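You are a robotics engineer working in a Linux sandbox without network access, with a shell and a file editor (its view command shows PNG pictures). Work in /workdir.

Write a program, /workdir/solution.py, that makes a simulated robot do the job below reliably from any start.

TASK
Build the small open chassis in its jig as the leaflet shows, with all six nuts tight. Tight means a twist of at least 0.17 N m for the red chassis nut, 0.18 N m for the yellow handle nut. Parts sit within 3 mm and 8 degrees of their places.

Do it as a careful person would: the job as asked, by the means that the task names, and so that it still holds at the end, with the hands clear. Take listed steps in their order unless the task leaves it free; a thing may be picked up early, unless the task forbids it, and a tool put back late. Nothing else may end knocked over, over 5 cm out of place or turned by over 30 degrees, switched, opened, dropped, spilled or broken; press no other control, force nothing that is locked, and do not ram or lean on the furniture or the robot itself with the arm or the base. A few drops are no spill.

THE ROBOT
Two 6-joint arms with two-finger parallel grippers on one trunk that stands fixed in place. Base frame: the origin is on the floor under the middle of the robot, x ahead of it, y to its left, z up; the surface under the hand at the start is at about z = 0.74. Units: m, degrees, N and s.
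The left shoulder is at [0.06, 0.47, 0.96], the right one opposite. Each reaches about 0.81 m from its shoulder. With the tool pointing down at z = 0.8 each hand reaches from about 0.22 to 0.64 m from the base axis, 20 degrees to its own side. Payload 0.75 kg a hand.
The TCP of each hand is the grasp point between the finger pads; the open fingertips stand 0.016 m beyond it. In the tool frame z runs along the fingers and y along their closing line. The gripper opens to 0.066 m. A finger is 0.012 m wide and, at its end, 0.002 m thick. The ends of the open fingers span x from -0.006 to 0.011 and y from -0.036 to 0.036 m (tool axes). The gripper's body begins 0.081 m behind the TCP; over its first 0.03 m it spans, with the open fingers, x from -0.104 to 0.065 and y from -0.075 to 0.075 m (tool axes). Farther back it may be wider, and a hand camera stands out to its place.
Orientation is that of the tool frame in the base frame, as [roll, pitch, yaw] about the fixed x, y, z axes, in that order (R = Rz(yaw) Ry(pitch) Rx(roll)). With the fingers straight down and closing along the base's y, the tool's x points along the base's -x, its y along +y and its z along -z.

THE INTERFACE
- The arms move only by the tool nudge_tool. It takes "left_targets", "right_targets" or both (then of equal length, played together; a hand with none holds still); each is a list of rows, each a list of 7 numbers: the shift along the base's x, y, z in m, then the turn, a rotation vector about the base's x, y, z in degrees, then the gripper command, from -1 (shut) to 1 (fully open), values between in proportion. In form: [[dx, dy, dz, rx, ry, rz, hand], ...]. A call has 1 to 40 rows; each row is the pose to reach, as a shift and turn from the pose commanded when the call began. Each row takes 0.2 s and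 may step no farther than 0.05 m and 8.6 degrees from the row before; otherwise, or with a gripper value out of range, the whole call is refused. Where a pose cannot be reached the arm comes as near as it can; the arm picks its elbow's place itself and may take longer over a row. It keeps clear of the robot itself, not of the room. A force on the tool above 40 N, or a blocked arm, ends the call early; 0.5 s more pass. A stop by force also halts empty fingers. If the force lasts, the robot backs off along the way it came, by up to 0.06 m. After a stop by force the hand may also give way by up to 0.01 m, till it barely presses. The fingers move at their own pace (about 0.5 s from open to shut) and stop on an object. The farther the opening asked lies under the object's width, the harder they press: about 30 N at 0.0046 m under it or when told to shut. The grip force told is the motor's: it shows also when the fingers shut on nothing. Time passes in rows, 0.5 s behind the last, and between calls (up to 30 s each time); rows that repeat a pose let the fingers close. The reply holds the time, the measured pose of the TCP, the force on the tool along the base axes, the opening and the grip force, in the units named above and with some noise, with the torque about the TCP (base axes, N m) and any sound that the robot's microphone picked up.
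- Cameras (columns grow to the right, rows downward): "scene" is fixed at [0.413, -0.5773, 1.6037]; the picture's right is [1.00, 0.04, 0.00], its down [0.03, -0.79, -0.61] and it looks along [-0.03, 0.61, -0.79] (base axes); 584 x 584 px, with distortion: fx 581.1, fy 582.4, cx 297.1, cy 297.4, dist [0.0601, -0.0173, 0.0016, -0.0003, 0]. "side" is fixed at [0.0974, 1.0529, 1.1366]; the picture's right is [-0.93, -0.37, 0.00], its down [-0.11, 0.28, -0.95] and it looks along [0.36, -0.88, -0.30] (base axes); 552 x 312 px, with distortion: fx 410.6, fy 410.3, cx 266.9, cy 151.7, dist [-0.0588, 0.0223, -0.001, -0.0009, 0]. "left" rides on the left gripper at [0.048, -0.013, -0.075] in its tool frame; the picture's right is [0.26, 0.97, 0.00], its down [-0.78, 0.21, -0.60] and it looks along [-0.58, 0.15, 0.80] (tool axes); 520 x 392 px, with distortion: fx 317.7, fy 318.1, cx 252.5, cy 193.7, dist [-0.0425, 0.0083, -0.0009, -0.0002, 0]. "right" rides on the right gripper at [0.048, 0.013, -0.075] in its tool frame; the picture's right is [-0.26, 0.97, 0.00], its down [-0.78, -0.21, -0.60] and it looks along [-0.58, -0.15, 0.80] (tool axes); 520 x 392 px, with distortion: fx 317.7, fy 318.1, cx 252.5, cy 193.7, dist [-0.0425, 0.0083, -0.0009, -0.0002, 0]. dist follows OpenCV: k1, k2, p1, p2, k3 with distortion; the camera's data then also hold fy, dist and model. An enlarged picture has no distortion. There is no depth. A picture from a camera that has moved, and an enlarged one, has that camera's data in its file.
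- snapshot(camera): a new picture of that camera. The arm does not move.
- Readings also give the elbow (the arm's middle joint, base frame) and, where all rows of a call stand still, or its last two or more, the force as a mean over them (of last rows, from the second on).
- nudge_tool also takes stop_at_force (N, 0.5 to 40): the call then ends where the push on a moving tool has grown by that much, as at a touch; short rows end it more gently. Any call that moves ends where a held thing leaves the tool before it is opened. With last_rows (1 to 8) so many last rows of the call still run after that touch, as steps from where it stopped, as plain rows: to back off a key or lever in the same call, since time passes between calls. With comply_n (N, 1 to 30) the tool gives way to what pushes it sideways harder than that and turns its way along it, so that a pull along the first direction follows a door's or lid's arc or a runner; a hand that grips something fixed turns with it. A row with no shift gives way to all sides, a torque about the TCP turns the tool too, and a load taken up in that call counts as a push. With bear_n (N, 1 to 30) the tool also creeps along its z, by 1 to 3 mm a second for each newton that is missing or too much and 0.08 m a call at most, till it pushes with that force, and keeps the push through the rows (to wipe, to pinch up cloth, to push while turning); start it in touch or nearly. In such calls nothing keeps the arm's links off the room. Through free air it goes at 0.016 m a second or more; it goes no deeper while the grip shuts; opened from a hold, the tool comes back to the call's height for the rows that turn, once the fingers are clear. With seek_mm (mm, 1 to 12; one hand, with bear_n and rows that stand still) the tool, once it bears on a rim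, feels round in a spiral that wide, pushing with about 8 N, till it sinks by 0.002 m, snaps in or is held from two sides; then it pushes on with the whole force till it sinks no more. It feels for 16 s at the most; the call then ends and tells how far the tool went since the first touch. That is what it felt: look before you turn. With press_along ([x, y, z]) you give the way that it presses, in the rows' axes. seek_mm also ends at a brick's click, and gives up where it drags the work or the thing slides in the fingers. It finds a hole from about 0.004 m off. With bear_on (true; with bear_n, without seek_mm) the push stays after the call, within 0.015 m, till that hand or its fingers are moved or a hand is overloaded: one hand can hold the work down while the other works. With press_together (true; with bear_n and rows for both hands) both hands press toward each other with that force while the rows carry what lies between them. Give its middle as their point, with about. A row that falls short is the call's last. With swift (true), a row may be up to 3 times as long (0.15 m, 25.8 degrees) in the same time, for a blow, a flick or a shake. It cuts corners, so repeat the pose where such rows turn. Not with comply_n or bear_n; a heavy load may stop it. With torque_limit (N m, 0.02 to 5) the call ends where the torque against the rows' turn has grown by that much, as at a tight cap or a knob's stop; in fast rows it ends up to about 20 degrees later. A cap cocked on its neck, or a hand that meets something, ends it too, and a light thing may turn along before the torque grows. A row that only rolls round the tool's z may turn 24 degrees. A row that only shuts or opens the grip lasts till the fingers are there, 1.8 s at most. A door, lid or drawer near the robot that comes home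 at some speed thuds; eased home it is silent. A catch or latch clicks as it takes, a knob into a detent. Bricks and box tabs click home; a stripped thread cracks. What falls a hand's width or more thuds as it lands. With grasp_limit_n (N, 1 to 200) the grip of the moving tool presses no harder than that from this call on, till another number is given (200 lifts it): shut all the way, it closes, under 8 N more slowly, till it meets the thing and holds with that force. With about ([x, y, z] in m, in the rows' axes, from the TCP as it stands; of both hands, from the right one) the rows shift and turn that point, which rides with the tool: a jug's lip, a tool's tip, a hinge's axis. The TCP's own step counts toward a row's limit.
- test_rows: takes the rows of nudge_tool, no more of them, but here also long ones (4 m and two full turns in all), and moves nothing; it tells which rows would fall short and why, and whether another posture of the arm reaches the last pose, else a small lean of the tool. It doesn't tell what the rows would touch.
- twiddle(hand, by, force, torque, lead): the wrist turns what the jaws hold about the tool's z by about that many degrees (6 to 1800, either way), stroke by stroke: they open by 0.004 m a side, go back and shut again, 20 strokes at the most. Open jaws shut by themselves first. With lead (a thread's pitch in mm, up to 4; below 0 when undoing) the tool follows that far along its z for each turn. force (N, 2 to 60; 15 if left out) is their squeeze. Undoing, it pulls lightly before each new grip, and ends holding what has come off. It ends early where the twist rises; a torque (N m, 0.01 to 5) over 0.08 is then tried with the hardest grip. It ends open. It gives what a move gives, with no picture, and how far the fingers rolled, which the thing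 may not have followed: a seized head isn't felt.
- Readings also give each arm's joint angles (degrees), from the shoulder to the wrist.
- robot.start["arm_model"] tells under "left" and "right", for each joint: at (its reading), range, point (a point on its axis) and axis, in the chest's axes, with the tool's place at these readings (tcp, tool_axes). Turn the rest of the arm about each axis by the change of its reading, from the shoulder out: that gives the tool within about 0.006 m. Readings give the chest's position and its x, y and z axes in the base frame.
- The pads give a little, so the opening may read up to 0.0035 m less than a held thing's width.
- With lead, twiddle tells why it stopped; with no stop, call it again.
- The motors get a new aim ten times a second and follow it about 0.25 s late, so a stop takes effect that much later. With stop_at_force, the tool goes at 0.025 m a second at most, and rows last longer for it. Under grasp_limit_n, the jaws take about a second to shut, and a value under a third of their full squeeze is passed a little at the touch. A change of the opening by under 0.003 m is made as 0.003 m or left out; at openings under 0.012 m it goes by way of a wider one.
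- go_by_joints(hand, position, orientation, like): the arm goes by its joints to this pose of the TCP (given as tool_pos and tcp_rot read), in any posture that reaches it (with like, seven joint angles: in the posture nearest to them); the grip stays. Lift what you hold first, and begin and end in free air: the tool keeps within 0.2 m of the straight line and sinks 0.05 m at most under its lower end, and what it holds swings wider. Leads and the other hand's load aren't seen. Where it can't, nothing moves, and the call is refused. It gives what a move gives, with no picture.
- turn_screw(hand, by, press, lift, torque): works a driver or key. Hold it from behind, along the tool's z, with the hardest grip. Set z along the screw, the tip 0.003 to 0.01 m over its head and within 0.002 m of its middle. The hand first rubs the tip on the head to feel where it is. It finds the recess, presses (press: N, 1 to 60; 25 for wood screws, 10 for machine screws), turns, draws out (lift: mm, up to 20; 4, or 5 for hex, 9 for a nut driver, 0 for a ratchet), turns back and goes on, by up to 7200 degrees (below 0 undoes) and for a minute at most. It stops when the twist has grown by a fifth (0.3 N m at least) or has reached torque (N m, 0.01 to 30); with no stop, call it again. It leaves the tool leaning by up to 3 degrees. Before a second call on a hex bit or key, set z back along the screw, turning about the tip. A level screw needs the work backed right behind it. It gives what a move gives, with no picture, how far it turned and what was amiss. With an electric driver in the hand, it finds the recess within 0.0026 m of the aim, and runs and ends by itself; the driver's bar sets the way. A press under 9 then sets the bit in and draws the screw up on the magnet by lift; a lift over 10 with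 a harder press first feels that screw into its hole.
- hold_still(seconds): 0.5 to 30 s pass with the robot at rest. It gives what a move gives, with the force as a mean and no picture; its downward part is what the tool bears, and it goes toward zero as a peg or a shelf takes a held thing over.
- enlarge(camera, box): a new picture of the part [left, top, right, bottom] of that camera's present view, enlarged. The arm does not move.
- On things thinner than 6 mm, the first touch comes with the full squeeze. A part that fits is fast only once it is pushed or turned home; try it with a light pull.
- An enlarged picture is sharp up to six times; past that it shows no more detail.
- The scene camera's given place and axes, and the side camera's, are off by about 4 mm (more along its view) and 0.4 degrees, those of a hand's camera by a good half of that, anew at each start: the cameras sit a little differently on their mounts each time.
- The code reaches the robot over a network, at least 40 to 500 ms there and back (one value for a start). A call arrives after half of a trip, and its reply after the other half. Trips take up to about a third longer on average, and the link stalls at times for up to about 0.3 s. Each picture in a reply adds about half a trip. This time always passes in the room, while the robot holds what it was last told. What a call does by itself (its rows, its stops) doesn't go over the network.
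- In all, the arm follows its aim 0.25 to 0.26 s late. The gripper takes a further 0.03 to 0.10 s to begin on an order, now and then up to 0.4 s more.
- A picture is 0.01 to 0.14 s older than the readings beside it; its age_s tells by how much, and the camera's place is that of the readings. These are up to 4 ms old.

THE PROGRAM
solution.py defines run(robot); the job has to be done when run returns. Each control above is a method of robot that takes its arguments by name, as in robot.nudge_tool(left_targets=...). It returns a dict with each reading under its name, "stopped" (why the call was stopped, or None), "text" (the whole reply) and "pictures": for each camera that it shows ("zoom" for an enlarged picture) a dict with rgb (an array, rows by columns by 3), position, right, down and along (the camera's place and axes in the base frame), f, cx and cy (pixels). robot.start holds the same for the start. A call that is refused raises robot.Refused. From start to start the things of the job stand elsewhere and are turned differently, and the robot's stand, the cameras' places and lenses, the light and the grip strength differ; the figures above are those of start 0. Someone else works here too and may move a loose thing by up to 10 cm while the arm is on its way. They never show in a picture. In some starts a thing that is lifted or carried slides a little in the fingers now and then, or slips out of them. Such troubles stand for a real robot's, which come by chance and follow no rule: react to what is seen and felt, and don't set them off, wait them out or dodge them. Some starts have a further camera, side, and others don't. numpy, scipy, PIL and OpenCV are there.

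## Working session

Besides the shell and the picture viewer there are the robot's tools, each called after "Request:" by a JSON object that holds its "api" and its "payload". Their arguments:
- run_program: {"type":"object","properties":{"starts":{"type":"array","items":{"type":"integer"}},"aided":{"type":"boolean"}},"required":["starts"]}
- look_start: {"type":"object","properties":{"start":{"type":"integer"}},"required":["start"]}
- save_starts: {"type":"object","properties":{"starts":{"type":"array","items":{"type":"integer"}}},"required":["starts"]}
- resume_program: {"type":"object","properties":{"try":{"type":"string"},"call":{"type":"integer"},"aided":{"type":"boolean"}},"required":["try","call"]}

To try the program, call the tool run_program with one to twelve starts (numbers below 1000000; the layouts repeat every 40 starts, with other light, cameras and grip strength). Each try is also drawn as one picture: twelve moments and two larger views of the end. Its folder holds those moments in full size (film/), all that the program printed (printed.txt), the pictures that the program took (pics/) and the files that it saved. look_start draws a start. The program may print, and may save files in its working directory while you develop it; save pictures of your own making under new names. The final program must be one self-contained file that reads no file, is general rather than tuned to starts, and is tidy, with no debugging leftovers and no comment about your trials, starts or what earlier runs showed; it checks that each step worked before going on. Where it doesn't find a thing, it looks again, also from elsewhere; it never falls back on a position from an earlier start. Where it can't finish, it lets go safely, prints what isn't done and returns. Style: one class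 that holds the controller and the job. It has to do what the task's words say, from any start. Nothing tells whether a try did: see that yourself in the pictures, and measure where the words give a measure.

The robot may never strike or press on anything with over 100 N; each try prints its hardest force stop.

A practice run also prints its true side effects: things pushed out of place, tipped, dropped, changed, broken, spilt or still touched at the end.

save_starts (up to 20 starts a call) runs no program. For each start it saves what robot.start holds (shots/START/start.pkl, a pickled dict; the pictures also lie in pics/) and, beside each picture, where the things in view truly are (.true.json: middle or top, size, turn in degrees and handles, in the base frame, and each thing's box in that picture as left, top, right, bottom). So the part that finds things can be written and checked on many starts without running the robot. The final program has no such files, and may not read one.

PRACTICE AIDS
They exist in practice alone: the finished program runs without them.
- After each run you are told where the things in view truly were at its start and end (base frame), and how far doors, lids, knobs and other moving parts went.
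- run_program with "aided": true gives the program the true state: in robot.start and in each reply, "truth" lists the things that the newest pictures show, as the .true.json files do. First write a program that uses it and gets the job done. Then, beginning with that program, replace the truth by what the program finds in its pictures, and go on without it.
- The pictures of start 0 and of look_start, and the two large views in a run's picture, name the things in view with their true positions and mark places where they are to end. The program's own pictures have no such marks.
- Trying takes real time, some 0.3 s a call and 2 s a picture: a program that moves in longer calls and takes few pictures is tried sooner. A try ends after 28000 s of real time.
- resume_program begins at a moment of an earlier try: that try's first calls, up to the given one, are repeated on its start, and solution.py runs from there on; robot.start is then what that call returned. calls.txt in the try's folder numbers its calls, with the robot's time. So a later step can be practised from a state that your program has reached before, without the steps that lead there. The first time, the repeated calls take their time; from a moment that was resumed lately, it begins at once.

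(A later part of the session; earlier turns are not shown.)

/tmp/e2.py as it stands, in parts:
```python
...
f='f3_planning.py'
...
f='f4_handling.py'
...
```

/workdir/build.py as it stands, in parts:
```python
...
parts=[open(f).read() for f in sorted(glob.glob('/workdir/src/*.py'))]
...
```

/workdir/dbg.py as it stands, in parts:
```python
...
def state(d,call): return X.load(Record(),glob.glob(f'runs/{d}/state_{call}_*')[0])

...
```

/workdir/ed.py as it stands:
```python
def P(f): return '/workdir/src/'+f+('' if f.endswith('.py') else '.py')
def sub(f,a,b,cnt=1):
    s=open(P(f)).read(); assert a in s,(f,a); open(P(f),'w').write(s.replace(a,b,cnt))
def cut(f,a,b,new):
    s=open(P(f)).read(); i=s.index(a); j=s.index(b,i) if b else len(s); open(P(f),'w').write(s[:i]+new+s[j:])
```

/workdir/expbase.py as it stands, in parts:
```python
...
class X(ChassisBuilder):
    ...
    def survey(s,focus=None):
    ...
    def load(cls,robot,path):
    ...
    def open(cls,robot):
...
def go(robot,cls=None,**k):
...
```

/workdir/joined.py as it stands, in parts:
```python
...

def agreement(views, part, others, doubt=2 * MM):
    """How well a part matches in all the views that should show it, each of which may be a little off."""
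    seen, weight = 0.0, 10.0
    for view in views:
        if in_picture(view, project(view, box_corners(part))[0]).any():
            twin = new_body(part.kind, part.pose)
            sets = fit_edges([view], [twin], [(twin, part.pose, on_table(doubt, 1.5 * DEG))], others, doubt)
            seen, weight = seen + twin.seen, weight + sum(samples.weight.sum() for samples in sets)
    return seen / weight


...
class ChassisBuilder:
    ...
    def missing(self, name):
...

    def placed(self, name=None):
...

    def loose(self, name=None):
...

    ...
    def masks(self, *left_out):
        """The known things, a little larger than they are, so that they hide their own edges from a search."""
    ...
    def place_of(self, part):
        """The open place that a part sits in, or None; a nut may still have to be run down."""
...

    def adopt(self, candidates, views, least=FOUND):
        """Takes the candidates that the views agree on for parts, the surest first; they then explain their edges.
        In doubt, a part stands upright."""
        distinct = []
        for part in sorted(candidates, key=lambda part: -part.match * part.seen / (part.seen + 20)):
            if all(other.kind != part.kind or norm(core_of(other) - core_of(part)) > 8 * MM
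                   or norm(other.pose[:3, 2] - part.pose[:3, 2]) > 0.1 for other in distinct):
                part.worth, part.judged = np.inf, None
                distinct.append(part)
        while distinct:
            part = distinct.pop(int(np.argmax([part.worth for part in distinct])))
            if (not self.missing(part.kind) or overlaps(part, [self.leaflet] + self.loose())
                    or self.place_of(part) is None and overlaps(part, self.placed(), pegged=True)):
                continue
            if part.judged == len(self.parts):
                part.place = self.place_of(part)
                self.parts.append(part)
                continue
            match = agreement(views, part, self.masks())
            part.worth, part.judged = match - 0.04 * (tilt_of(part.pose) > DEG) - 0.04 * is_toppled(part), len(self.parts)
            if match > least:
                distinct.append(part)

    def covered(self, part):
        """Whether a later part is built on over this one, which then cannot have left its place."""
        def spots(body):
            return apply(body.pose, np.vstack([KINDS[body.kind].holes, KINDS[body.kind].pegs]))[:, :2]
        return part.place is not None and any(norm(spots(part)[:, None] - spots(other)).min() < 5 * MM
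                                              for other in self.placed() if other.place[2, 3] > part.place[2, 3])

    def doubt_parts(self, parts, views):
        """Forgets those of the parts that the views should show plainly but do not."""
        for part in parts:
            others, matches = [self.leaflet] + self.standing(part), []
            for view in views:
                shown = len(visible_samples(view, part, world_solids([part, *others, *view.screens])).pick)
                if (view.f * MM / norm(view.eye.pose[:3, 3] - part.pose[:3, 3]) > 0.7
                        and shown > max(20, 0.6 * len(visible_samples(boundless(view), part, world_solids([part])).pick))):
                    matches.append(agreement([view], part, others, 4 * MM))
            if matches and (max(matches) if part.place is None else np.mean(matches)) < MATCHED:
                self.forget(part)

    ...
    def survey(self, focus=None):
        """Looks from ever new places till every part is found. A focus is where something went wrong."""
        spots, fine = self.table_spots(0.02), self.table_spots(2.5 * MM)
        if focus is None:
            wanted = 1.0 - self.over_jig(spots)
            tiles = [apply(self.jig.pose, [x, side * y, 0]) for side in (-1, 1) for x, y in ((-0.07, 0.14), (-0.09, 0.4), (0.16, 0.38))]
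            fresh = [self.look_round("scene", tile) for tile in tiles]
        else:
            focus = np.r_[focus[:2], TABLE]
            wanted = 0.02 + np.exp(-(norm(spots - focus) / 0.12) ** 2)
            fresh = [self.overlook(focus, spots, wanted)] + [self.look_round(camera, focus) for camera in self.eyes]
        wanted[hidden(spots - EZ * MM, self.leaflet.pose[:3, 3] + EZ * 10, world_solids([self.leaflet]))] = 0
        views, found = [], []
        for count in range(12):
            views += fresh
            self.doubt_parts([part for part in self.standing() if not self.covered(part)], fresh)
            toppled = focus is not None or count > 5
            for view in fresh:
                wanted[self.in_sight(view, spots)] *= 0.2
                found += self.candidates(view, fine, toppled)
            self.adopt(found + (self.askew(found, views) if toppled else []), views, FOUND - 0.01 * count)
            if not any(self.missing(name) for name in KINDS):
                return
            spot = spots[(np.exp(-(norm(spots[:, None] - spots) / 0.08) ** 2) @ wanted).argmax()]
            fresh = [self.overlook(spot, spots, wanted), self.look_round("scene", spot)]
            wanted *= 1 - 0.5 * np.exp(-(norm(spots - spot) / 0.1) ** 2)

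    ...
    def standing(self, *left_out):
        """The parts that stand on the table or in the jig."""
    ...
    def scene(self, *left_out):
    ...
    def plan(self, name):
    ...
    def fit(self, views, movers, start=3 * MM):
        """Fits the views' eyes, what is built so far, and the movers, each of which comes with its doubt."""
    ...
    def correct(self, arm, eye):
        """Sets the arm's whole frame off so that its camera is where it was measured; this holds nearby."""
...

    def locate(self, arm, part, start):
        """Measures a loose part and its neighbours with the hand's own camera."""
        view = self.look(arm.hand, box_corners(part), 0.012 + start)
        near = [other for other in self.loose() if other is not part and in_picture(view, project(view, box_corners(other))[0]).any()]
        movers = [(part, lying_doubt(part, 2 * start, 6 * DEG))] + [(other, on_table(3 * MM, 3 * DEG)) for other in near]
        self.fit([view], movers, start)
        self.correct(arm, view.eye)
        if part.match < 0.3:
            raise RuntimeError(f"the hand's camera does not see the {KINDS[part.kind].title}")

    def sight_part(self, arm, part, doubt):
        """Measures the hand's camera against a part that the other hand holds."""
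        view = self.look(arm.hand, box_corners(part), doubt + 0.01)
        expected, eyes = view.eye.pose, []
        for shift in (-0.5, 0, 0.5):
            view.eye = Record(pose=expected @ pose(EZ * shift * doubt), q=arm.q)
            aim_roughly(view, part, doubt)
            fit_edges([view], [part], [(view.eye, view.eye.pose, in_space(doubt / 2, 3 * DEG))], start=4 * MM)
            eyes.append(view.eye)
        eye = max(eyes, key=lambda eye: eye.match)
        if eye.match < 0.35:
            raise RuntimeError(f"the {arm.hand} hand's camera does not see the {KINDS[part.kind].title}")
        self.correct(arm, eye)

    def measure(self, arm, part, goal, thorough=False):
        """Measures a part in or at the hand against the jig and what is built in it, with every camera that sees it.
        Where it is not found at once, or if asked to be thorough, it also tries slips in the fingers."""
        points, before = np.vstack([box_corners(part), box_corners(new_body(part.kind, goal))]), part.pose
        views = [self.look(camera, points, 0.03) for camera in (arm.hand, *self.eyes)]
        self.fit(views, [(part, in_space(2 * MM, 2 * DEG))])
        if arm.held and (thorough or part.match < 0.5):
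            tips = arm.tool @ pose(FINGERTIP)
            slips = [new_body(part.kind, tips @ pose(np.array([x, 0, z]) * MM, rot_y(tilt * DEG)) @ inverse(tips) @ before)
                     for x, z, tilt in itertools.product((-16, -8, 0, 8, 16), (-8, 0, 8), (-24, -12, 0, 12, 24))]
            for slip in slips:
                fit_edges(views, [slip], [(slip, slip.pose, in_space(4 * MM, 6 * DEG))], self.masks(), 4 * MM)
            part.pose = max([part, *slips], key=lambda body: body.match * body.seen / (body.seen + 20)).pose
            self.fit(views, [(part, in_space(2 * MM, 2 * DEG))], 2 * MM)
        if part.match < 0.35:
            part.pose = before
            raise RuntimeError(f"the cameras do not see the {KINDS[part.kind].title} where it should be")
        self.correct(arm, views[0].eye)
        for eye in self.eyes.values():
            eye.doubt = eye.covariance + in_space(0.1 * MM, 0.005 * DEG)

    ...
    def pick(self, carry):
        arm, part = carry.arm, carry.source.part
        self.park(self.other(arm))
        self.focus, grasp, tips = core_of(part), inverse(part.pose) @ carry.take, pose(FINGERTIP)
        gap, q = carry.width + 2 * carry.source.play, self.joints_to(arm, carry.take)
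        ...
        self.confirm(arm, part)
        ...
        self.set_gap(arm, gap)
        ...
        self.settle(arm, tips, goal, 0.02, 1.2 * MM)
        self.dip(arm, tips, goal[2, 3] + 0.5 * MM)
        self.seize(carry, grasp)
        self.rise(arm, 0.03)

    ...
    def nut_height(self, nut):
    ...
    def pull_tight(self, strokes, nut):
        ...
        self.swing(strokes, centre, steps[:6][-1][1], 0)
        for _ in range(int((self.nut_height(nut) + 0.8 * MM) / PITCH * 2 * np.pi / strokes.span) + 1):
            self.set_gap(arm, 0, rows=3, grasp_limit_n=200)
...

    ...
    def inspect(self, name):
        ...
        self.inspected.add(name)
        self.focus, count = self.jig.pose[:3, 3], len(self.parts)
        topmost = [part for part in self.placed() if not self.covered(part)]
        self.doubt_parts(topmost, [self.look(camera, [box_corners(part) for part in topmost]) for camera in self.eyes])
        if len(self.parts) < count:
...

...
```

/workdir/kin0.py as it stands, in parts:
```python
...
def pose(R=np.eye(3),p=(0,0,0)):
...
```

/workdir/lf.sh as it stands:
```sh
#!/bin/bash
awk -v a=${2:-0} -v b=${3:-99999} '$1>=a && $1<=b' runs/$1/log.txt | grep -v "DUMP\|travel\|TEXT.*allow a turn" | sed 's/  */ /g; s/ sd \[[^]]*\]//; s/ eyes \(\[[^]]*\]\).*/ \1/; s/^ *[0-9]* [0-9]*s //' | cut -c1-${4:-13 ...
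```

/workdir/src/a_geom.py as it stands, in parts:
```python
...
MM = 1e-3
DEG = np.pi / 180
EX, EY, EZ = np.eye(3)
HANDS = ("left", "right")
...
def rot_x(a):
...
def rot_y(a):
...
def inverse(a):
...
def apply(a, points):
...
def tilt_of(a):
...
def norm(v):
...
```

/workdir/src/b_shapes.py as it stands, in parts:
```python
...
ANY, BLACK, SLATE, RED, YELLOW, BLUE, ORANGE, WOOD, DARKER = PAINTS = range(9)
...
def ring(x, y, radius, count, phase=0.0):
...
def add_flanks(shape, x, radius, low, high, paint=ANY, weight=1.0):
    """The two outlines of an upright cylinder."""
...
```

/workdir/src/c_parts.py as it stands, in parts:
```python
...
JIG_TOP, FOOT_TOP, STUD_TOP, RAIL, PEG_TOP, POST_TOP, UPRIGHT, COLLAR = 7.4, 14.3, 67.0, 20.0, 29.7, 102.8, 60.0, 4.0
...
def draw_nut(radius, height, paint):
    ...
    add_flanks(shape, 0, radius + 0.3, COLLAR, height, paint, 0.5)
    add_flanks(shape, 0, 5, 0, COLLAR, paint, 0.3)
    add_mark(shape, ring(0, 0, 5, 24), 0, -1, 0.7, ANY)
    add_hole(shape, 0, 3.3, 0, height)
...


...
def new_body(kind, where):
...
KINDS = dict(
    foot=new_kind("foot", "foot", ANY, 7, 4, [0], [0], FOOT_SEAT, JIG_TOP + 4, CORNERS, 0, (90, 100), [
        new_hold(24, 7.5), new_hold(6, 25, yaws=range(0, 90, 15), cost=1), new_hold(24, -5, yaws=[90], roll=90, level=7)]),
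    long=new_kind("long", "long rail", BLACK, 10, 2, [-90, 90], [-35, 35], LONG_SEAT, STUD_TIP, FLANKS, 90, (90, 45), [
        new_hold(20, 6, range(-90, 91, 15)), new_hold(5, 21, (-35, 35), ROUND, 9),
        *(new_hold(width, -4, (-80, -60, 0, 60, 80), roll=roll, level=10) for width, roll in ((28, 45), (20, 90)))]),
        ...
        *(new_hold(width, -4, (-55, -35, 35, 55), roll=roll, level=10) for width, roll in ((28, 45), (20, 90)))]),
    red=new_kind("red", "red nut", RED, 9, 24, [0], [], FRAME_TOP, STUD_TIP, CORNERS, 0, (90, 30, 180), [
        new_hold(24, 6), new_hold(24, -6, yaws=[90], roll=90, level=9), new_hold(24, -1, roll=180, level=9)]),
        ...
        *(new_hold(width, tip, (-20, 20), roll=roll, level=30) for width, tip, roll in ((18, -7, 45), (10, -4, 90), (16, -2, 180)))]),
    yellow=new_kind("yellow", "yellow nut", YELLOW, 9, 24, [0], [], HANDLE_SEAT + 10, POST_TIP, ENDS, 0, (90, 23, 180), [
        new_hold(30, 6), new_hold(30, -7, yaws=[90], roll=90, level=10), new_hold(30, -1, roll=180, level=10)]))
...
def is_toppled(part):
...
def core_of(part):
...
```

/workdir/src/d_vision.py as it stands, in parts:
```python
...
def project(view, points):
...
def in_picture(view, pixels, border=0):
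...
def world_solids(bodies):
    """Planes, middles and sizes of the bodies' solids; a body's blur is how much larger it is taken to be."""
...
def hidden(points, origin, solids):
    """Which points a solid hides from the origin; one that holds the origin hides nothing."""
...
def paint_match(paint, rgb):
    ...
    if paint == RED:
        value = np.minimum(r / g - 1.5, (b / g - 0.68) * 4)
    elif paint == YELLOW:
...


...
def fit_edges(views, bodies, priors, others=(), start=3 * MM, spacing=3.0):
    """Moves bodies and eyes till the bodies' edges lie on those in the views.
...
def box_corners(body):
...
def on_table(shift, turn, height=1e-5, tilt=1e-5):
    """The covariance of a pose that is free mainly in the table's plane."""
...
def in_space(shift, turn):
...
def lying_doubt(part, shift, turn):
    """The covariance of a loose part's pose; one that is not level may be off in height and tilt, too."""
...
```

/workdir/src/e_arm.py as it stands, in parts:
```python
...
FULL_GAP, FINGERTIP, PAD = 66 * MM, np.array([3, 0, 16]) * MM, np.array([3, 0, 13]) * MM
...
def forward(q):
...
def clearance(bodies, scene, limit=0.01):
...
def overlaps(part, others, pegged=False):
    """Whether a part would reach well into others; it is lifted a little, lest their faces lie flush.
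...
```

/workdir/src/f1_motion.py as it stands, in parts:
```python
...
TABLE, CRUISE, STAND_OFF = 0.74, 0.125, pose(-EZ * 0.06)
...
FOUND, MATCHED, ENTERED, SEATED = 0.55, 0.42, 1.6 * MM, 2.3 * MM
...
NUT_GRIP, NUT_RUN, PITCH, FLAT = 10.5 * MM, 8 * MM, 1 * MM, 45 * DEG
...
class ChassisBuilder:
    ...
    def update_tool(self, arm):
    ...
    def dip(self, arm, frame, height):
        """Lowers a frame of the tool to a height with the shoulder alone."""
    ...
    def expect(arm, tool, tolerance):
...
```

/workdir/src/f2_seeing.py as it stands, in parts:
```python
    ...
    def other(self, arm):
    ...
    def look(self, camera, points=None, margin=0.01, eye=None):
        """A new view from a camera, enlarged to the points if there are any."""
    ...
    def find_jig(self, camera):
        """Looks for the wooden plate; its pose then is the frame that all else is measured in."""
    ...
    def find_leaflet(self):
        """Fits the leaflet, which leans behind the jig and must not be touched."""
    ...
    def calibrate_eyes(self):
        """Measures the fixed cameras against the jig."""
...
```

```bash
cd /workdir && rm -rf src_old5 && cp -r src src_old5 && python3 - <<'E'
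from ed import *
sub('c_parts','add_flanks(shape, 0, 5, 0, COLLAR, paint, 0.3)','add_flanks(shape, 0, 6.5, 0, COLLAR, paint, 0.3)')
sub('c_parts','ring(0, 0, 5, 24), 0, -1, 0.7, ANY)','ring(0, 0, 6.5, 36), 0, -1, 0.7, ANY)')
sub('c_parts','0, (90, 30, 180), [','0, (90, 180), [')
sub('c_parts','0, (90, 23, 180), [','0, (90, 180), [')
sub('d_vision','np.minimum(r / g - 1.5, (b / g','np.minimum(r / g - 1.33, (b / g')
cut('f4_handling','    def locate(self','    def sight_part','''    def locate(self, arm, part, start):
        """Measures a loose part and its neighbours with the hand's own camera, and sees which way up a nut lies."""
        view = self.look(arm.hand, box_corners(part), 0.012 + start)
        near = [other for other in self.loose() if other is not part and in_picture(view, project(view, box_corners(other))[0]).any()]
        doubt = lying_doubt(part, 2 * start, 6 * DEG)
        self.fit([view], [(part, doubt)] + [(other, on_table(3 * MM, 3 * DEG)) for other in near], start)
        self.correct(arm, view.eye)
        if KINDS[part.kind].nut:
            flipped = new_body(part.kind, part.pose @ pose(EZ * part.shape.high, rot_x(np.pi)))
            fit_edges([view], [flipped], [(flipped, flipped.pose, doubt)], self.masks(part), start)
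            if flipped.match > max(part.match + 0.04, MATCHED):
                part.pose = flipped.pose
                raise RuntimeError(f"the {KINDS[part.kind].title} lies the other way up")
        if part.match < 0.37:
            raise RuntimeError(f"the hand's camera does not see the {KINDS[part.kind].title}")

''')
cut('f4_handling','    def measure(self','        if part.match < 0.35:\n            part.pose = before','''    def slips(self, arm, before, views):
        """Where the held part fits the views if it has slid or swung in the fingers, or has sunk down its pegs."""
        tips, name = arm.tool @ pose(FINGERTIP), arm.held.kind
        swung = [new_body(name, tips @ pose(np.array([x, 0, z]) * MM, rot_y(tilt * DEG)) @ inverse(tips) @ before)
                 for x, z, tilt in itertools.product((-16, -8, 0, 8, 16), (-8, 0, 8), (-24, -12, 0, 12, 24))]
        sunk = [new_body(name, before @ pose(EZ * height * MM)) for height in range(-12, 5, 2)]
        for bodies, start in ((swung, 4 * MM), (sunk, MM)):
            for body in bodies:
                fit_edges(views, [body], [(body, body.pose, in_space(4 * MM, 6 * DEG))], self.masks(), start)
        return swung + sunk

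    def measure(self, arm, part, goal, thorough=False):
        """Measures a part in or at the hand against the jig and what is built in it, with every camera that sees it.
        Where it is not found at once, or if asked to be thorough, it also tries slips in the fingers."""
        points, before = np.vstack([box_corners(part), box_corners(new_body(part.kind, goal))]), part.pose
        views = [self.look(camera, points, 0.03) for camera in (arm.hand, *self.eyes)]
        self.fit(views, [(part, in_space(2 * MM, 2 * DEG))])
        if arm.held and (thorough or part.match < FOUND):
            part.pose = max([part, *self.slips(arm, before, views)], key=sureness).pose
            self.fit(views, [(part, in_space(2 * MM, 2 * DEG))], 1.1 * MM)
''')
sub('f4_handling','''        self.dip(arm, tips, goal[2, 3] + 0.5 * MM)
''','''        self.dip(arm, tips, goal[2, 3] + 0.5 * MM)
        self.expect(arm, part.pose @ grasp, 6.5 * MM)
''')
sub('d_vision2','def agreement(','''def sureness(part):
    """A fitted part's match, which counts for less where little of it was seen."""
    return part.match * part.seen / (part.seen + 20)


def agreement(''')
cut('f2b_survey','    def adopt(self','    def covered','''    def can_lie(self, part):
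        """Whether a part can truly be where it seems to be: in its place, or lying on something and not reaching into it."""
        if overlaps(part, [self.leaflet] + self.loose()):
            return False
        return self.place_of(part) is not None or (not overlaps(part, self.placed(), pegged=True)
                                                   and apply(part.pose, part.shape.cloud)[:, 2].min() > TABLE - 2.5 * MM
                                                   and clearance([part], self.scene()) < 4 * MM)

    def adopt(self, candidates, views, least=FOUND):
        """Takes the candidates that the views agree on for parts, the surest first; they then explain their edges.
        In doubt, a part sits in its place, or else stands upright."""
        distinct = []
        for part in sorted(filter(self.can_lie, candidates), key=sureness, reverse=True):
            if all(other.kind != part.kind or norm(core_of(other) - core_of(part)) > 8 * MM
                   or norm(other.pose[:3, 2] - part.pose[:3, 2]) > 0.1 for other in distinct):
                part.worth, part.judged = np.inf, None
                distinct.append(part)
        while distinct:
            part = distinct.pop(int(np.argmax([part.worth for part in distinct])))
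            if not self.missing(part.kind) or not self.can_lie(part):
                continue
            part.place = self.place_of(part)
            if part.judged == len(self.parts):
                self.parts.append(part)
                continue
            match = agreement(views, part, self.masks()) + 0.06 * (part.place is not None)
            part.worth, part.judged = match - 0.04 * (tilt_of(part.pose) > DEG) - 0.04 * is_toppled(part), len(self.parts)
            if match > least:
                distinct.append(part)

''')
sub('f2b_survey','''            self.doubt_parts([part for part in self.standing() if not self.covered(part)], fresh)
''','''            self.doubt_parts(self.loose() + [part for part in self.topmost() if norm((core_of(part) - focus)[:2]) < 0.2], fresh)
''')
sub('f5_nuts','int((self.nut_height(nut) + 0.8 * MM) / PITCH','int((max(self.nut_height(nut), 0) + 0.8 * MM) / PITCH')
E
grep -n "covered" src/*.py; cat build.py; cat dbg.py
```

```text
src/f2b_survey.py:83:    def covered(self, part):
src/f6_job.py:48:        topmost = [part for part in self.placed() if not self.covered(part)]
#!/usr/bin/env python3
"""build.py [extra files]: joins src/*.py and the extras into solution.py"""
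import glob,sys
parts=[open(f).read() for f in sorted(glob.glob('/workdir/src/*.py'))]
out=sys.argv[1:] and sys.argv[1].startswith('-o') and sys.argv.pop(1)[2:] or 'solution.py'
parts+=['\n\n'+open(f).read() for f in sys.argv[1:]]
open('/workdir/'+out,'w').write(''.join(parts))
from dev import *
exec(open('/workdir/expbase.py').read())
def log(*a): print(*a)
def state(d,call): return X.load(Record(),glob.glob(f'runs/{d}/state_{call}_*')[0])

from util import loadpic
def picmap(d):
    calls=[int(l.split()[0]) for l in open(f'runs/{d}/calls.txt') if l.split()[3:4]==['enlarge']]
    pics=sorted(glob.glob(f'runs/{d}/pics/*_zoom.png'),key=lambda f:int(f.split('/')[-1].split('_')[0]))
    return dict(zip(calls[-len(pics):],pics))
class Replay:
    """gives stored replies by call number"""
    class Refused(Exception): pass
    def __init__(s,d,x):
        s.pics=picmap(d); s.x=x; s.replies={}
        if os.path.exists(f'runs/{d}/replies.pkl'):
            f=open(f'runs/{d}/replies.pkl','rb')
            try:
                while True: k,r=pickle.load(f); s.replies[k]=r
            except EOFError: pass
    def enlarge(s,**k): return dict(pictures=dict(zoom=loadpic(s.pics[s.x.ncall])))
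    def __getattr__(s,name):
        return lambda **k: s.replies[s.x.ncall]
def replay(d,call):
    s=state(d,call); s.robot=Replay(d,s); s.save=False; return s
def at_picture(s,arm,call):
    p=loadpic(s.robot.pics[call]); arm.q=joints_for(inverse(arm.shoulder)@camera_pose(p)@inverse(arm.given_mount)); s.update_tool(arm); s.ncall=call-1
```

```bash
cd /workdir && python3 - <<'E'
from ed import *
sub('f2b_survey','''                part.worth, part.judged = np.inf, None
                distinct.append(part)
''','''                distinct.append(Record(**vars(new_body(part.kind, part.pose)), worth=np.inf, judged=None))
''')
cut('f2b_survey','    def covered','    def doubt_parts','''    def topmost(self):
        """The placed parts that no later one is built on; only these can have left their places."""
        def spots(body):
            return apply(body.pose, np.vstack([KINDS[body.kind].holes, KINDS[body.kind].pegs]))[:, :2]
        return [part for part in self.placed() if all(norm(spots(part)[:, None] - spots(other)).min() > 5 * MM
                                                      for other in self.placed() if other.place[2, 3] > part.place[2, 3])]

''')
sub('f6_job','''        self.focus, count = self.jig.pose[:3, 3], len(self.parts)
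        topmost = [part for part in self.placed() if not self.covered(part)]
''','''        self.focus, count, topmost = self.jig.pose[:3, 3], len(self.parts), self.topmost()
''')
E
cat dev.py | head -20; cat smoke.py; ls runs/036_start170/state_*| tr '\n' ' ' | sed 's/runs.036_start170.//g'; cat util.py | head -30
```

```text
import pickle,glob,sys,time
sys.path.insert(0,'/workdir')
exec(compile(''.join(open(f).read() for f in sorted(glob.glob('/workdir/src/*.py'))),'/workdir/joined.py','exec'))
open('/workdir/joined.py','w').write(''.join(open(f).read() for f in sorted(glob.glob('/workdir/src/*.py'))))
exec(open('/workdir/devtools.py').read())
from dbg import *
s=replay('034_start120',377); s.arms['left'].mount_match=s.arms['right'].mount_match=0.8
ChassisBuilder.take_stock(s)
state_1007_1738.6_90.pkl state_1016_1752.8_90.pkl state_1031_1791.6_-65.pkl state_1065_1822.5_-34.pkl state_108_304.8_-47.pkl state_1169_2000.6_-33.pkl state_1186_2044.0_90.pkl state_121_329.7_-15.pkl state_1244_2163.7_90.pkl state_1254_2207.0_-50.pkl state_1266_2226.0_-44.pkl state_1293_2277.5_-42.pkl state_1459_2508.2_-42.pkl state_1466_2521.9_-46.pkl state_146_353.5_-57.pkl state_1527_2626.8_-44.pkl state_1534_2640.1_-46.pkl state_1561_2695.4_-46.pkl state_1568_2709.0_-46.pkl state_1595_2765.2_-47.pkl state_1602_2778.4_-46.pkl state_1627_2817.6_-37.pkl state_1634_2829.7_-47.pkl state_206_410.5_-72.pkl state_217_471.9_90.pkl state_225_498.7_-33.pkl state_230_535.0_-47.pkl state_242_554.0_-69.pkl state_269_581.0_-38.pkl state_282_602.7_-68.pkl state_310_630.8_-58.pkl state_315_645.4_90.pkl state_328_674.7_-22.pkl state_368_714.3_-40.pkl state_382_740.2_-30.pkl state_435_787.8_-50.pkl state_440_801.2_90.pkl state_453_826.6_-4.pkl state_487_862.0_-56.pkl state_500_884.9_-12.pkl state_530_911.8_-42.pkl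 state_535_924.9_90.pkl state_547_948.4_90.pkl state_569_966.7_90.pkl state_65_250.2_-19.pkl state_77_273.7_-62.pkl state_821_1413.2_-41.pkl state_836_1447.9_90.pkl state_884_1494.0_90.pkl state_992_1696.5_-56.pkl import numpy as np, cv2, json, pickle, glob
def proj(p,X):
    X=np.asarray(X,float)-np.asarray(p['position'])
    z=X@np.asarray(p['along']); x=X@np.asarray(p['right'])/z; y=X@np.asarray(p['down'])/z
    if p.get('dist') is not None:
        k1,k2,p1,p2,k3=p['dist']; r=x*x+y*y; g=1+r*(k1+r*(k2+r*k3))
        x,y=x*g+2*p1*x*y+p2*(r+2*x*x), y*g+p1*(r+2*y*y)+2*p2*x*y
    return np.stack([p['f']*x+p['cx'],p.get('fy',p['f'])*y+p['cy']],-1)
def ortho(p,z=0.748,x0=0.15,x1=0.85,y0=-0.6,y1=0.7,res=0.002):
    xs=np.arange(x1,x0,-res); ys=np.arange(y1,y0,-res)
    X,Y=np.meshgrid(xs,ys,indexing='ij'); uv=proj(p,np.stack([X,Y,np.full_like(X,z)],-1)).astype(np.float32)
    return cv2.remap(p['rgb'],uv[...,0],uv[...,1],cv2.INTER_LINEAR)
def loadpic(fn):
    j=json.load(open(fn[:-3]+'json')); 
    for k in ('position','right','down','along'): j[k]=np.array(j[k])
    j['rgb']=cv2.imread(fn)[...,::-1].copy(); return j
def tile(ims,cols,fn):
    h=max(i.shape[0] for i in ims); w=max(i.shape[1] for i in ims); rows=-(-len(ims)//cols)
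    W=np.zeros((h*rows,w*cols,3),np.uint8)
    for k,i in enumerate(ims):
        if i.ndim==2: i=np.dstack([i]*3)
        W[h*(k//cols):h*(k//cols)+i.shape[0],w*(k%cols):w*(k%cols)+i.shape[1]]=i
    cv2.imwrite(fn,W[...,::-1])
def plot(panels,fn,w=900,h=220,cols=2):
    ims=[]; C=[(200,0,0),(0,140,0),(0,0,220),(200,120,0),(160,0,160),(0,150,150),(0,0,0)]
    for title,series in panels:
        im=np.full((h,w,3),255,np.uint8)
        series=[(np.arange(len(s)),np.asarray(s,float)) if not isinstance(s,tuple) else (np.asarray(s[0],float),np.asarray(s[1],float)) for s in series]
        x0=min(s[0].min() for s in series);x1=max(s[0].max() for s in series);y0=min(s[1].min() for s in series);y1=max(s[1].max() for s in series)+1e-9
        for k in range(5):
```

```bash
cd /workdir && cat > smoke.py <<'E'
from dbg import *
st=pickle.load(open('shots/10/start.pkl','rb'))
class Fake:
    class Refused(Exception): pass
    def enlarge(s,camera,box):
        p=dict(st['pictures'].get(camera,st['pictures']['scene'])); h,w=p['rgb'].shape[:2]
        K=np.array([[p['f'],0,p['cx']],[0,p['f'],p['cy']],[0,0,1]]); k=w/(box[2]-box[0])
        N=np.array([[p['f']*k,0,(p['cx']-box[0])*k],[0,p['f']*k,(p['cy']-box[1])*k],[0,0,1]])
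        p['rgb']=cv2.undistort(p['rgb'],K,np.array(p['dist']),None,N); p['f'],p['cx'],p['cy']=N[0,0],N[0,2],N[1,2]
        if camera in HANDS:
            a=s.x.arms[camera]; c=a.shoulder@forward(a.q)@a.given_mount
            p['position'],p['right'],p['down'],p['along']=c[:3,3],*c[:3,:3].T
        return dict(pictures=dict(zoom=p))
def fake(call):
    s=state('036_start170',call); s.robot=Fake(); s.robot.x=s; s.save=False
    def play(arm,aims,**k): arm.q=arm.aim=aims[-1]; s.update_tool(arm)
    def follow(arm,path,**k): play(arm,path)
    s.follow=follow; s.play=play; s.call=lambda *a,**k:None
    return s
def attempt(f,*a):
    try: f(*a)
    except RuntimeError as e: print('RuntimeError',e)
if __name__=='__main__':
    s=fake(65); s.parts=[p for p in s.parts if p.kind!='red']
    for a in s.arms.values(): a.held=None
    n=[0]; old=s.overlook
    def over(*a):
        n[0]+=1
        if n[0]>1: raise RuntimeError('enough '+str([(p.kind,p.place is not None) for p in s.parts]))
        return old(*a)
    s.overlook=over
    attempt(s.survey); n[0]=0; attempt(s.survey,s.jig.pose[:3,3])
    s=fake(1186); attempt(s.deliver,s.arms['right'])
    s=fake(1169); attempt(s.locate,s.arms['right'],s.loose('red')[0],4*MM); attempt(s.pick,s.plan('red')); attempt(s.inspect,'red')
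    s.overlook=over; n[0]=0; attempt(s.survey,s.jig.pose[:3,3])
E
OMP_NUM_THREADS=1 timeout 550 python3 smoke.py 2>&1 | cut -c1-200 | tail -30
```

```text
  71   250s   travel left [90.0 -35.0 125.0 0.0 80.0 0.0] [0.0 0.0 0.0 0.0 0.0 0.0] 0.1s
  71   250s   travel right [48.6 14.7 80.0 -20.9 99.3 -52.8] [0.0 0.0 0.0 0.0 0.0 0.0] 0.1s
RuntimeError enough [('foot', False), ('foot', False)]
  73   250s   travel right [-60.0 -35.0 125.0 0.0 80.0 0.0] [0.0 0.0 0.0 0.0 0.0 0.0] 0.1s
  73   250s   travel left [-46.0 25.6 61.6 8.1 101.4 42.4] [0.0 0.0 0.0 0.0 0.0 0.0] 0.1s
RuntimeError enough []
1186  2044s   travel right [67.4 57.8 50.1 -18.4 24.4 13.4] [0.0 0.0 0.0 0.0 0.0 0.0] 0.2s
1189  2044s     fit98 red m=0.10 n=23 d [-2.0 -0.2 -7.7 -4.8 -0.3 -0.0] sd [0.8 1.0 0.4 1.2 1.3 2.0] eyes [0.1, 0.0, 0.05] [0.8 0.7 -1.6 0.0 0.6 0.1] 0.3s
1189  2044s     fit99 red m=0.12 n=25 d [-0.4 -0.2 0.0 -1.0 0.5 -0.1] sd [1.1 1.4 0.5 1.1 1.3 2.0] eyes [0.1, 0.0, 0.06] [-0.5 -0.3 0.0 0.1 0.0 -0.0] 0.2s
RuntimeError the cameras do not see the red nut where it should be
1170  2001s     fit97 red m=0.00 n=0 d [0.0 0.0 0.0 0.0 0.0 0.0] sd [8.0 8.0 0.0 0.0 0.0 6.0] eyes [0.0] [0.0 0.0 0.0 0.0 0.0 0.0] 0.0s
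RuntimeError the hand's camera does not see the red nut
1170  2001s PLAN red right cost 3.8 w 24.0 tip [0.0 0.0 9.8] lean 50 from [203.5 -261.6 0.0 -0.0 0.0 43.5] to [-59.7 90.2 62.6 0.0 0.0 0.0]  1.0s
1170  2001s   travel left [90.0 -35.0 125.0 0.0 80.0 0.0] [0.0 0.0 0.0 0.0 0.0 0.0] 0.2s
1170  2001s   travel right [41.8 24.7 84.2 -18.0 56.2 37.4] [0.0 0.0 0.0 0.0 0.0 0.0] 0.1s
RuntimeError the red nut is not where it was
1172  2001s   travel right [-60.0 -35.0 125.0 0.0 80.0 0.0] [0.0 0.0 0.0 0.0 0.0 0.0] 0.1s
1174  2001s INSPECT red 2
RuntimeError a part is no longer in its place
  76   250s   travel left [-46.0 25.6 61.6 8.1 101.4 42.4] [0.0 0.0 0.0 0.0 0.0 0.0] 0.1s
RuntimeError enough [('upright', False), ('foot', True), ('foot', True), ('foot', True), ('foot', True), ('long', True), ('long', True)]
```

```bash
cd /workdir && cat > smoke2.py <<'E'
import smoke
from smoke import *
import json
for k in map(int,sys.argv[1:]):
    smoke.st=st=pickle.load(open(f'shots/{k}/start.pkl','rb')); r=Fake(); r.start=st; X.save=False; X.say=lambda *a:None
    s=X(r); r.x=s; s.jig=s.find_jig('scene'); s.leaflet=new_body("leaflet", s.jig.pose @ pose([0.12, 0, 0])); s.calibrate_eyes(); s.find_leaflet()
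    def over(*a): raise RuntimeError()
    s.overlook=over; t=time.process_time()
    try: s.survey()
    except RuntimeError: pass
    print(k,'%.2f'%s.jig.match,{n:s.missing(n) for n in KINDS if s.missing(n)},'%.0fs'%(time.process_time()-t),[round(p.worth,2) for p in s.loose('red')])
E
OMP_NUM_THREADS=1 timeout 550 python3 smoke2.py 10 3 7 2>&1 | sed 's/np.float64//g' | cut -c1-200 | tail -30; cat > e10.py <<'E'
def run(robot):
    go(robot,MAXSET=10,TMAX=7000)
E
cat > e11.py <<'E'
def run(robot):
    go(robot,MAXSET=5,until='red')
E
python3 build.py devtools.py expbase.py e11.py
```

```text
10 0.44 {'foot': 3, 'cross': 1, 'upright': 1, 'handle': 1, 'yellow': 1} 17s [(0.7), (0.65), (0.65), (0.63)]
3 0.34 {'foot': 4, 'cross': 1, 'upright': 2, 'yellow': 1} 17s [(0.71), (0.7), (0.69), (0.65)]
7 0.34 {'foot': 3, 'cross': 1, 'yellow': 1} 22s [(0.73), (0.72), (0.72), (0.71)]
```

Request:
{"api": "resume_program", "payload": {"try": "036_start170", "call": 1244}}

```text
start 170: the program ran to its end; ended at 2612 s after 232 calls; force stops 0; side effects: none; picture: runs/037_start170/film.png
truly, at the start (base frame, m): chassis foot middle [0.328, 0.405, 0.773], turned -133.0 degrees; chassis foot middle [0.261, 0.15, 0.773], turned 6.0 degrees; chassis foot middle [0.253, -0.162, 0.773], turned -170.0 degrees; chassis foot middle [0.311, -0.158, 0.773], turned -24.0 degrees; long black rail middle [0.386, 0.286, 0.755], turned -3.0 degrees; black cross rail middle [0.512, 0.391, 0.791], turned 0.0 degrees; silver upright middle [0.23, 0.391, 0.77], turned 61.0 degrees; blue board carrier middle [0.434, -0.13, 0.748], turned -5.0 degrees; long black rail middle [0.408, 0.342, 0.755], turned 3.0 degrees; black cross rail middle [0.465, 0.452, 0.791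], turned 2.0 degrees; silver upright middle [0.352, 0.571, 0.77], turned 77.0 degrees; blue board carrier middle [0.461, -0.189, 0.748], turned 11.0 degrees; orange carrying handle middle [0.333, -0.028, 0.758], turned 169.0 degrees; red chassis nut middle [0.45, -0.303, 0.747], turned 113.0 degrees; red chassis nut middle [0.399, -0.276, 0.747], turned 20.0 degrees; red chassis nut middle [0.634, -0.161, 0.747], turned 40.0 degrees
truly, at the end (base frame, m): chassis foot middle [0.37, 0.01, 0.781], turned 179.0 degrees; chassis foot middle [0.49, 0.01, 0.781], turned -1.0 degrees; chassis foot middle [0.49, 0.19, 0.781], turned -91.0 degrees; chassis foot middle [0.37, 0.19, 0.781], turned 89.0 degrees; long black rail middle [0.369, 0.1, 0.778], turned -90.0 degrees; black cross rail middle [0.429, 0.189, 0.834], turned 0.0 degrees; silver upright middle [0.23, 0.391, 0.77], turned 61.0 degrees; blue board carrier middle [0.434, -0.13, 0.748], turned -5.0 degrees; long black rail middle [0.489, 0.099, 0.778], turned -90.0 degrees; black cross rail middle [0.43, 0.01, 0.834], turned 0.0 degrees; silver upright middle [0.352, 0.571, 0.77], turned 77.0 degrees; blue board carrier middle [0.461, -0.189, 0.748], turned 11.0 degrees; orange carrying handle middle [0.333, -0.028, 0.758], turned 169.0 degrees; red chassis nut middle [0.37, 0.01, 0.81], turned 126.0 degrees; red chassis nut middle [0.49, 0.19, 0.81], turned 60.0 degrees; red chassis nut middle [0.37, 0.19, 0.81], turned 4.0 degrees
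1261 2204s the hand's camera does not see the red nut
1276 2252s the red nut is not where it was
stopped early
end 1476 2611.8 12 4
```

```bash
cd /workdir; ./lf.sh 037_start170 0 1400 | grep -v "settle\|^upright\|^foot\|^carrier\|^measured" | head -40; grep -o "red\*\?\[[^]]*\]" runs/037_start170/log.txt | grep -v "\*"
```

```text
SURVEY [379.6 194.7 808.6] missing {} 5s
PLAN red left cost 1.5 w 24.0 tip [0.0 0.0 8.1] lean 25 from [49.3 -103.5 77.0 -0.6 -0.4 21.7] to [-59.7 90.2 62.6 0.0 0.0 0.0] 0.
fit112 red m=0.07 n=12 d [5.3 0.6 0.0 -0.0 0.0 -0.6] [0.37]
SETBACK RuntimeError("the hand's camera does not see the red nut") < next_step:2375 next_step:2222 pick:2336 pick:1882 locate:1801
SURVEY [489.1 0.3 826.0] missing {} 1s
PLAN red left cost 2.7 w 24.0 tip [0.0 0.0 8.1] lean 25 from [54.6 -102.9 77.0 -0.6 -0.4 25.2] to [-59.7 90.2 62.6 0.0 0.0 0.0] 0.
SETBACK RuntimeError('the red nut is not where it was') < next_step:2375 next_step:2222 pick:2336 pick:1876 confirm:1782
SURVEY [494.3 0.9 826.0] missing {} 4s
PLAN red left cost 0.3 w 24.0 tip [0.0 -0.0 10.0] lean 180 from [-111.0 129.7 15.0 171.0 -56.1 0.0] to [-111.0 129.7 15.0 171.0 -5
fit113 red m=0.52 n=93 d [-0.5 0.0 0.4 -0.5 -1.0 0.1] [0.54]
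picked gap 22.8 sq 28.5 tips in part [-0.7 -0.1 9.7]
fit114 red m=0.74 n=239 d [-0.2 0.5 0.5 0.1 0.8 -0.4] [0.7, 0.7, 0.66]
fit115 red m=0.74 n=241 d [-0.0 -0.1 0.0 0.0 0.0 -0.1] [0.7, 0.7, 0.66]
MEETING ('0.3', '[-51.7 12.4 105.6 -74.6 33.9 7.8]', '[49.8 38.8 116.0 139.4 99.4 14.3]', '[0.0 0.0 6.0]')
sighted [0.0 2.6 -0.6 -0.1 0.3 1.1]
sighted [-0.5 -0.5 -0.1 0.1 0.0 -0.5]
DELIVERED red [-132.2 -108.6 254.7 119.4 13.6 -8.3] False
felt C2[-0.8,-23.2,-15.4] C3[-1.1,-26.8,-16.7]
fit116 red m=0.70 n=122 d [-0.7 0.2 -1.0 -0.9 -0.9 0.1] [0.7, 0.0, 0.69]
fit117 red m=0.55 n=97 d [-0.6 -0.6 -0.0 -0.0 -0.0 3.0] [0.55]
DELIVERED red [-151.2 -200.2 -0.0 -0.0 -0.0 138.0] False
PLAN red left cost 1.1 w 24.0 tip [0.0 0.0 6.9] lean 10 from [-151.2 -200.2 -0.0 -0.0 -0.0 138.0] to [-59.7 90.2 62.6 0.0 0.0 0.0]
fit118 red m=0.61 n=108 d [-0.3 -0.0 0.0 0.0 0.0 -0.9] [0.61]
picked gap 21.3 sq 29.1 tips in part [1.6 -1.0 5.1]
fit119 red m=0.73 n=175 d [1.2 -0.9 -0.9 -0.2 -0.4 0.1] [0.63, 0.62, 0.63]
fit120 red m=0.73 n=174 d [0.2 0.3 0.1 0.0 0.1 0.1] [0.63, 0.62, 0.63]
fit121 red m=0.71 n=171 d [-0.3 -0.3 -0.2 -0.0 0.3 -0.4] [0.64, 0.63, 0.61]
fit122 red m=0.72 n=172 d [0.2 0.1 0.2 -0.1 -0.4 -0.3] [0.65, 0.62, 0.61]
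fit123 red m=0.72 n=361 d [-0.0 -0.0 0.2 0.1 -0.1 -0.5] [0.56, 0.65, 0.62]
DELIVERED red [-60.0 90.0 68.7 -0.0 -0.0 164.5] True
STROKES left lean 0 -243 315
fit124 red m=0.72 n=356 d [0.0 0.0 -0.0 0.1 -0.1 0.2] [0.61, 0.64, 0.62]
felt C1[0.4,-0.5,35.0] 30.4/-1
fit125 red m=0.68 n=259 d [-0.1 -0.0 0.1 -0.1 0.0 0.3] [0.62, 0.62, 0.61]
felt 23.2/11(1-2.5) o-1 23.2/11(-1-0.9) o-0
fit126 red m=0.69 n=266 d [0.2 0.2 -0.3 0.0 -0.1 0.4] [0.64, 0.62, 0.61]
red[49.3 -103.5 77.0 0.7]
red[54.6 -102.9 77.0 0.7]
red[-111.0 129.7 15.0 180.0]
```

```bash
cd /workdir && python3 - <<'E'
from ed import *
sub('f2b_survey','''    def adopt(self''','''    def telling(self, views, part):
        """The views in which a part is not in line with a known one of its colour, which it could be mistaken for."""
        twins = [other for other in self.standing() if KINDS[other.kind].paint == KINDS[part.kind].paint]
        origins = [view.eye.pose[:3, 3] for view in views]
        return [view for view, origin in zip(views, origins)
                if not (twins and hidden(2 * core_of(part)[None] - origin, origin, world_solids(twins))[0])]

    def adopt(self''')
sub('f2b_survey','match = agreement(views, part, self.masks()) + 0.06','match = agreement(self.telling(views, part), part, self.masks()) + 0.06')
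E
OMP_NUM_THREADS=1 timeout 550 python3 smoke2.py 10 3 2>&1 | sed 's/np.float64//g' | cut -c1-200 | tail -30; python3 build.py devtools.py expbase.py e10.py
```

```text
10 0.44 {'foot': 3, 'cross': 1, 'upright': 1, 'handle': 1, 'yellow': 1} 21s [(0.7), (0.65), (0.65), (0.63)]
3 0.34 {'foot': 4, 'cross': 1, 'upright': 2, 'yellow': 1} 22s [(0.71), (0.7), (0.69), (0.65)]
```

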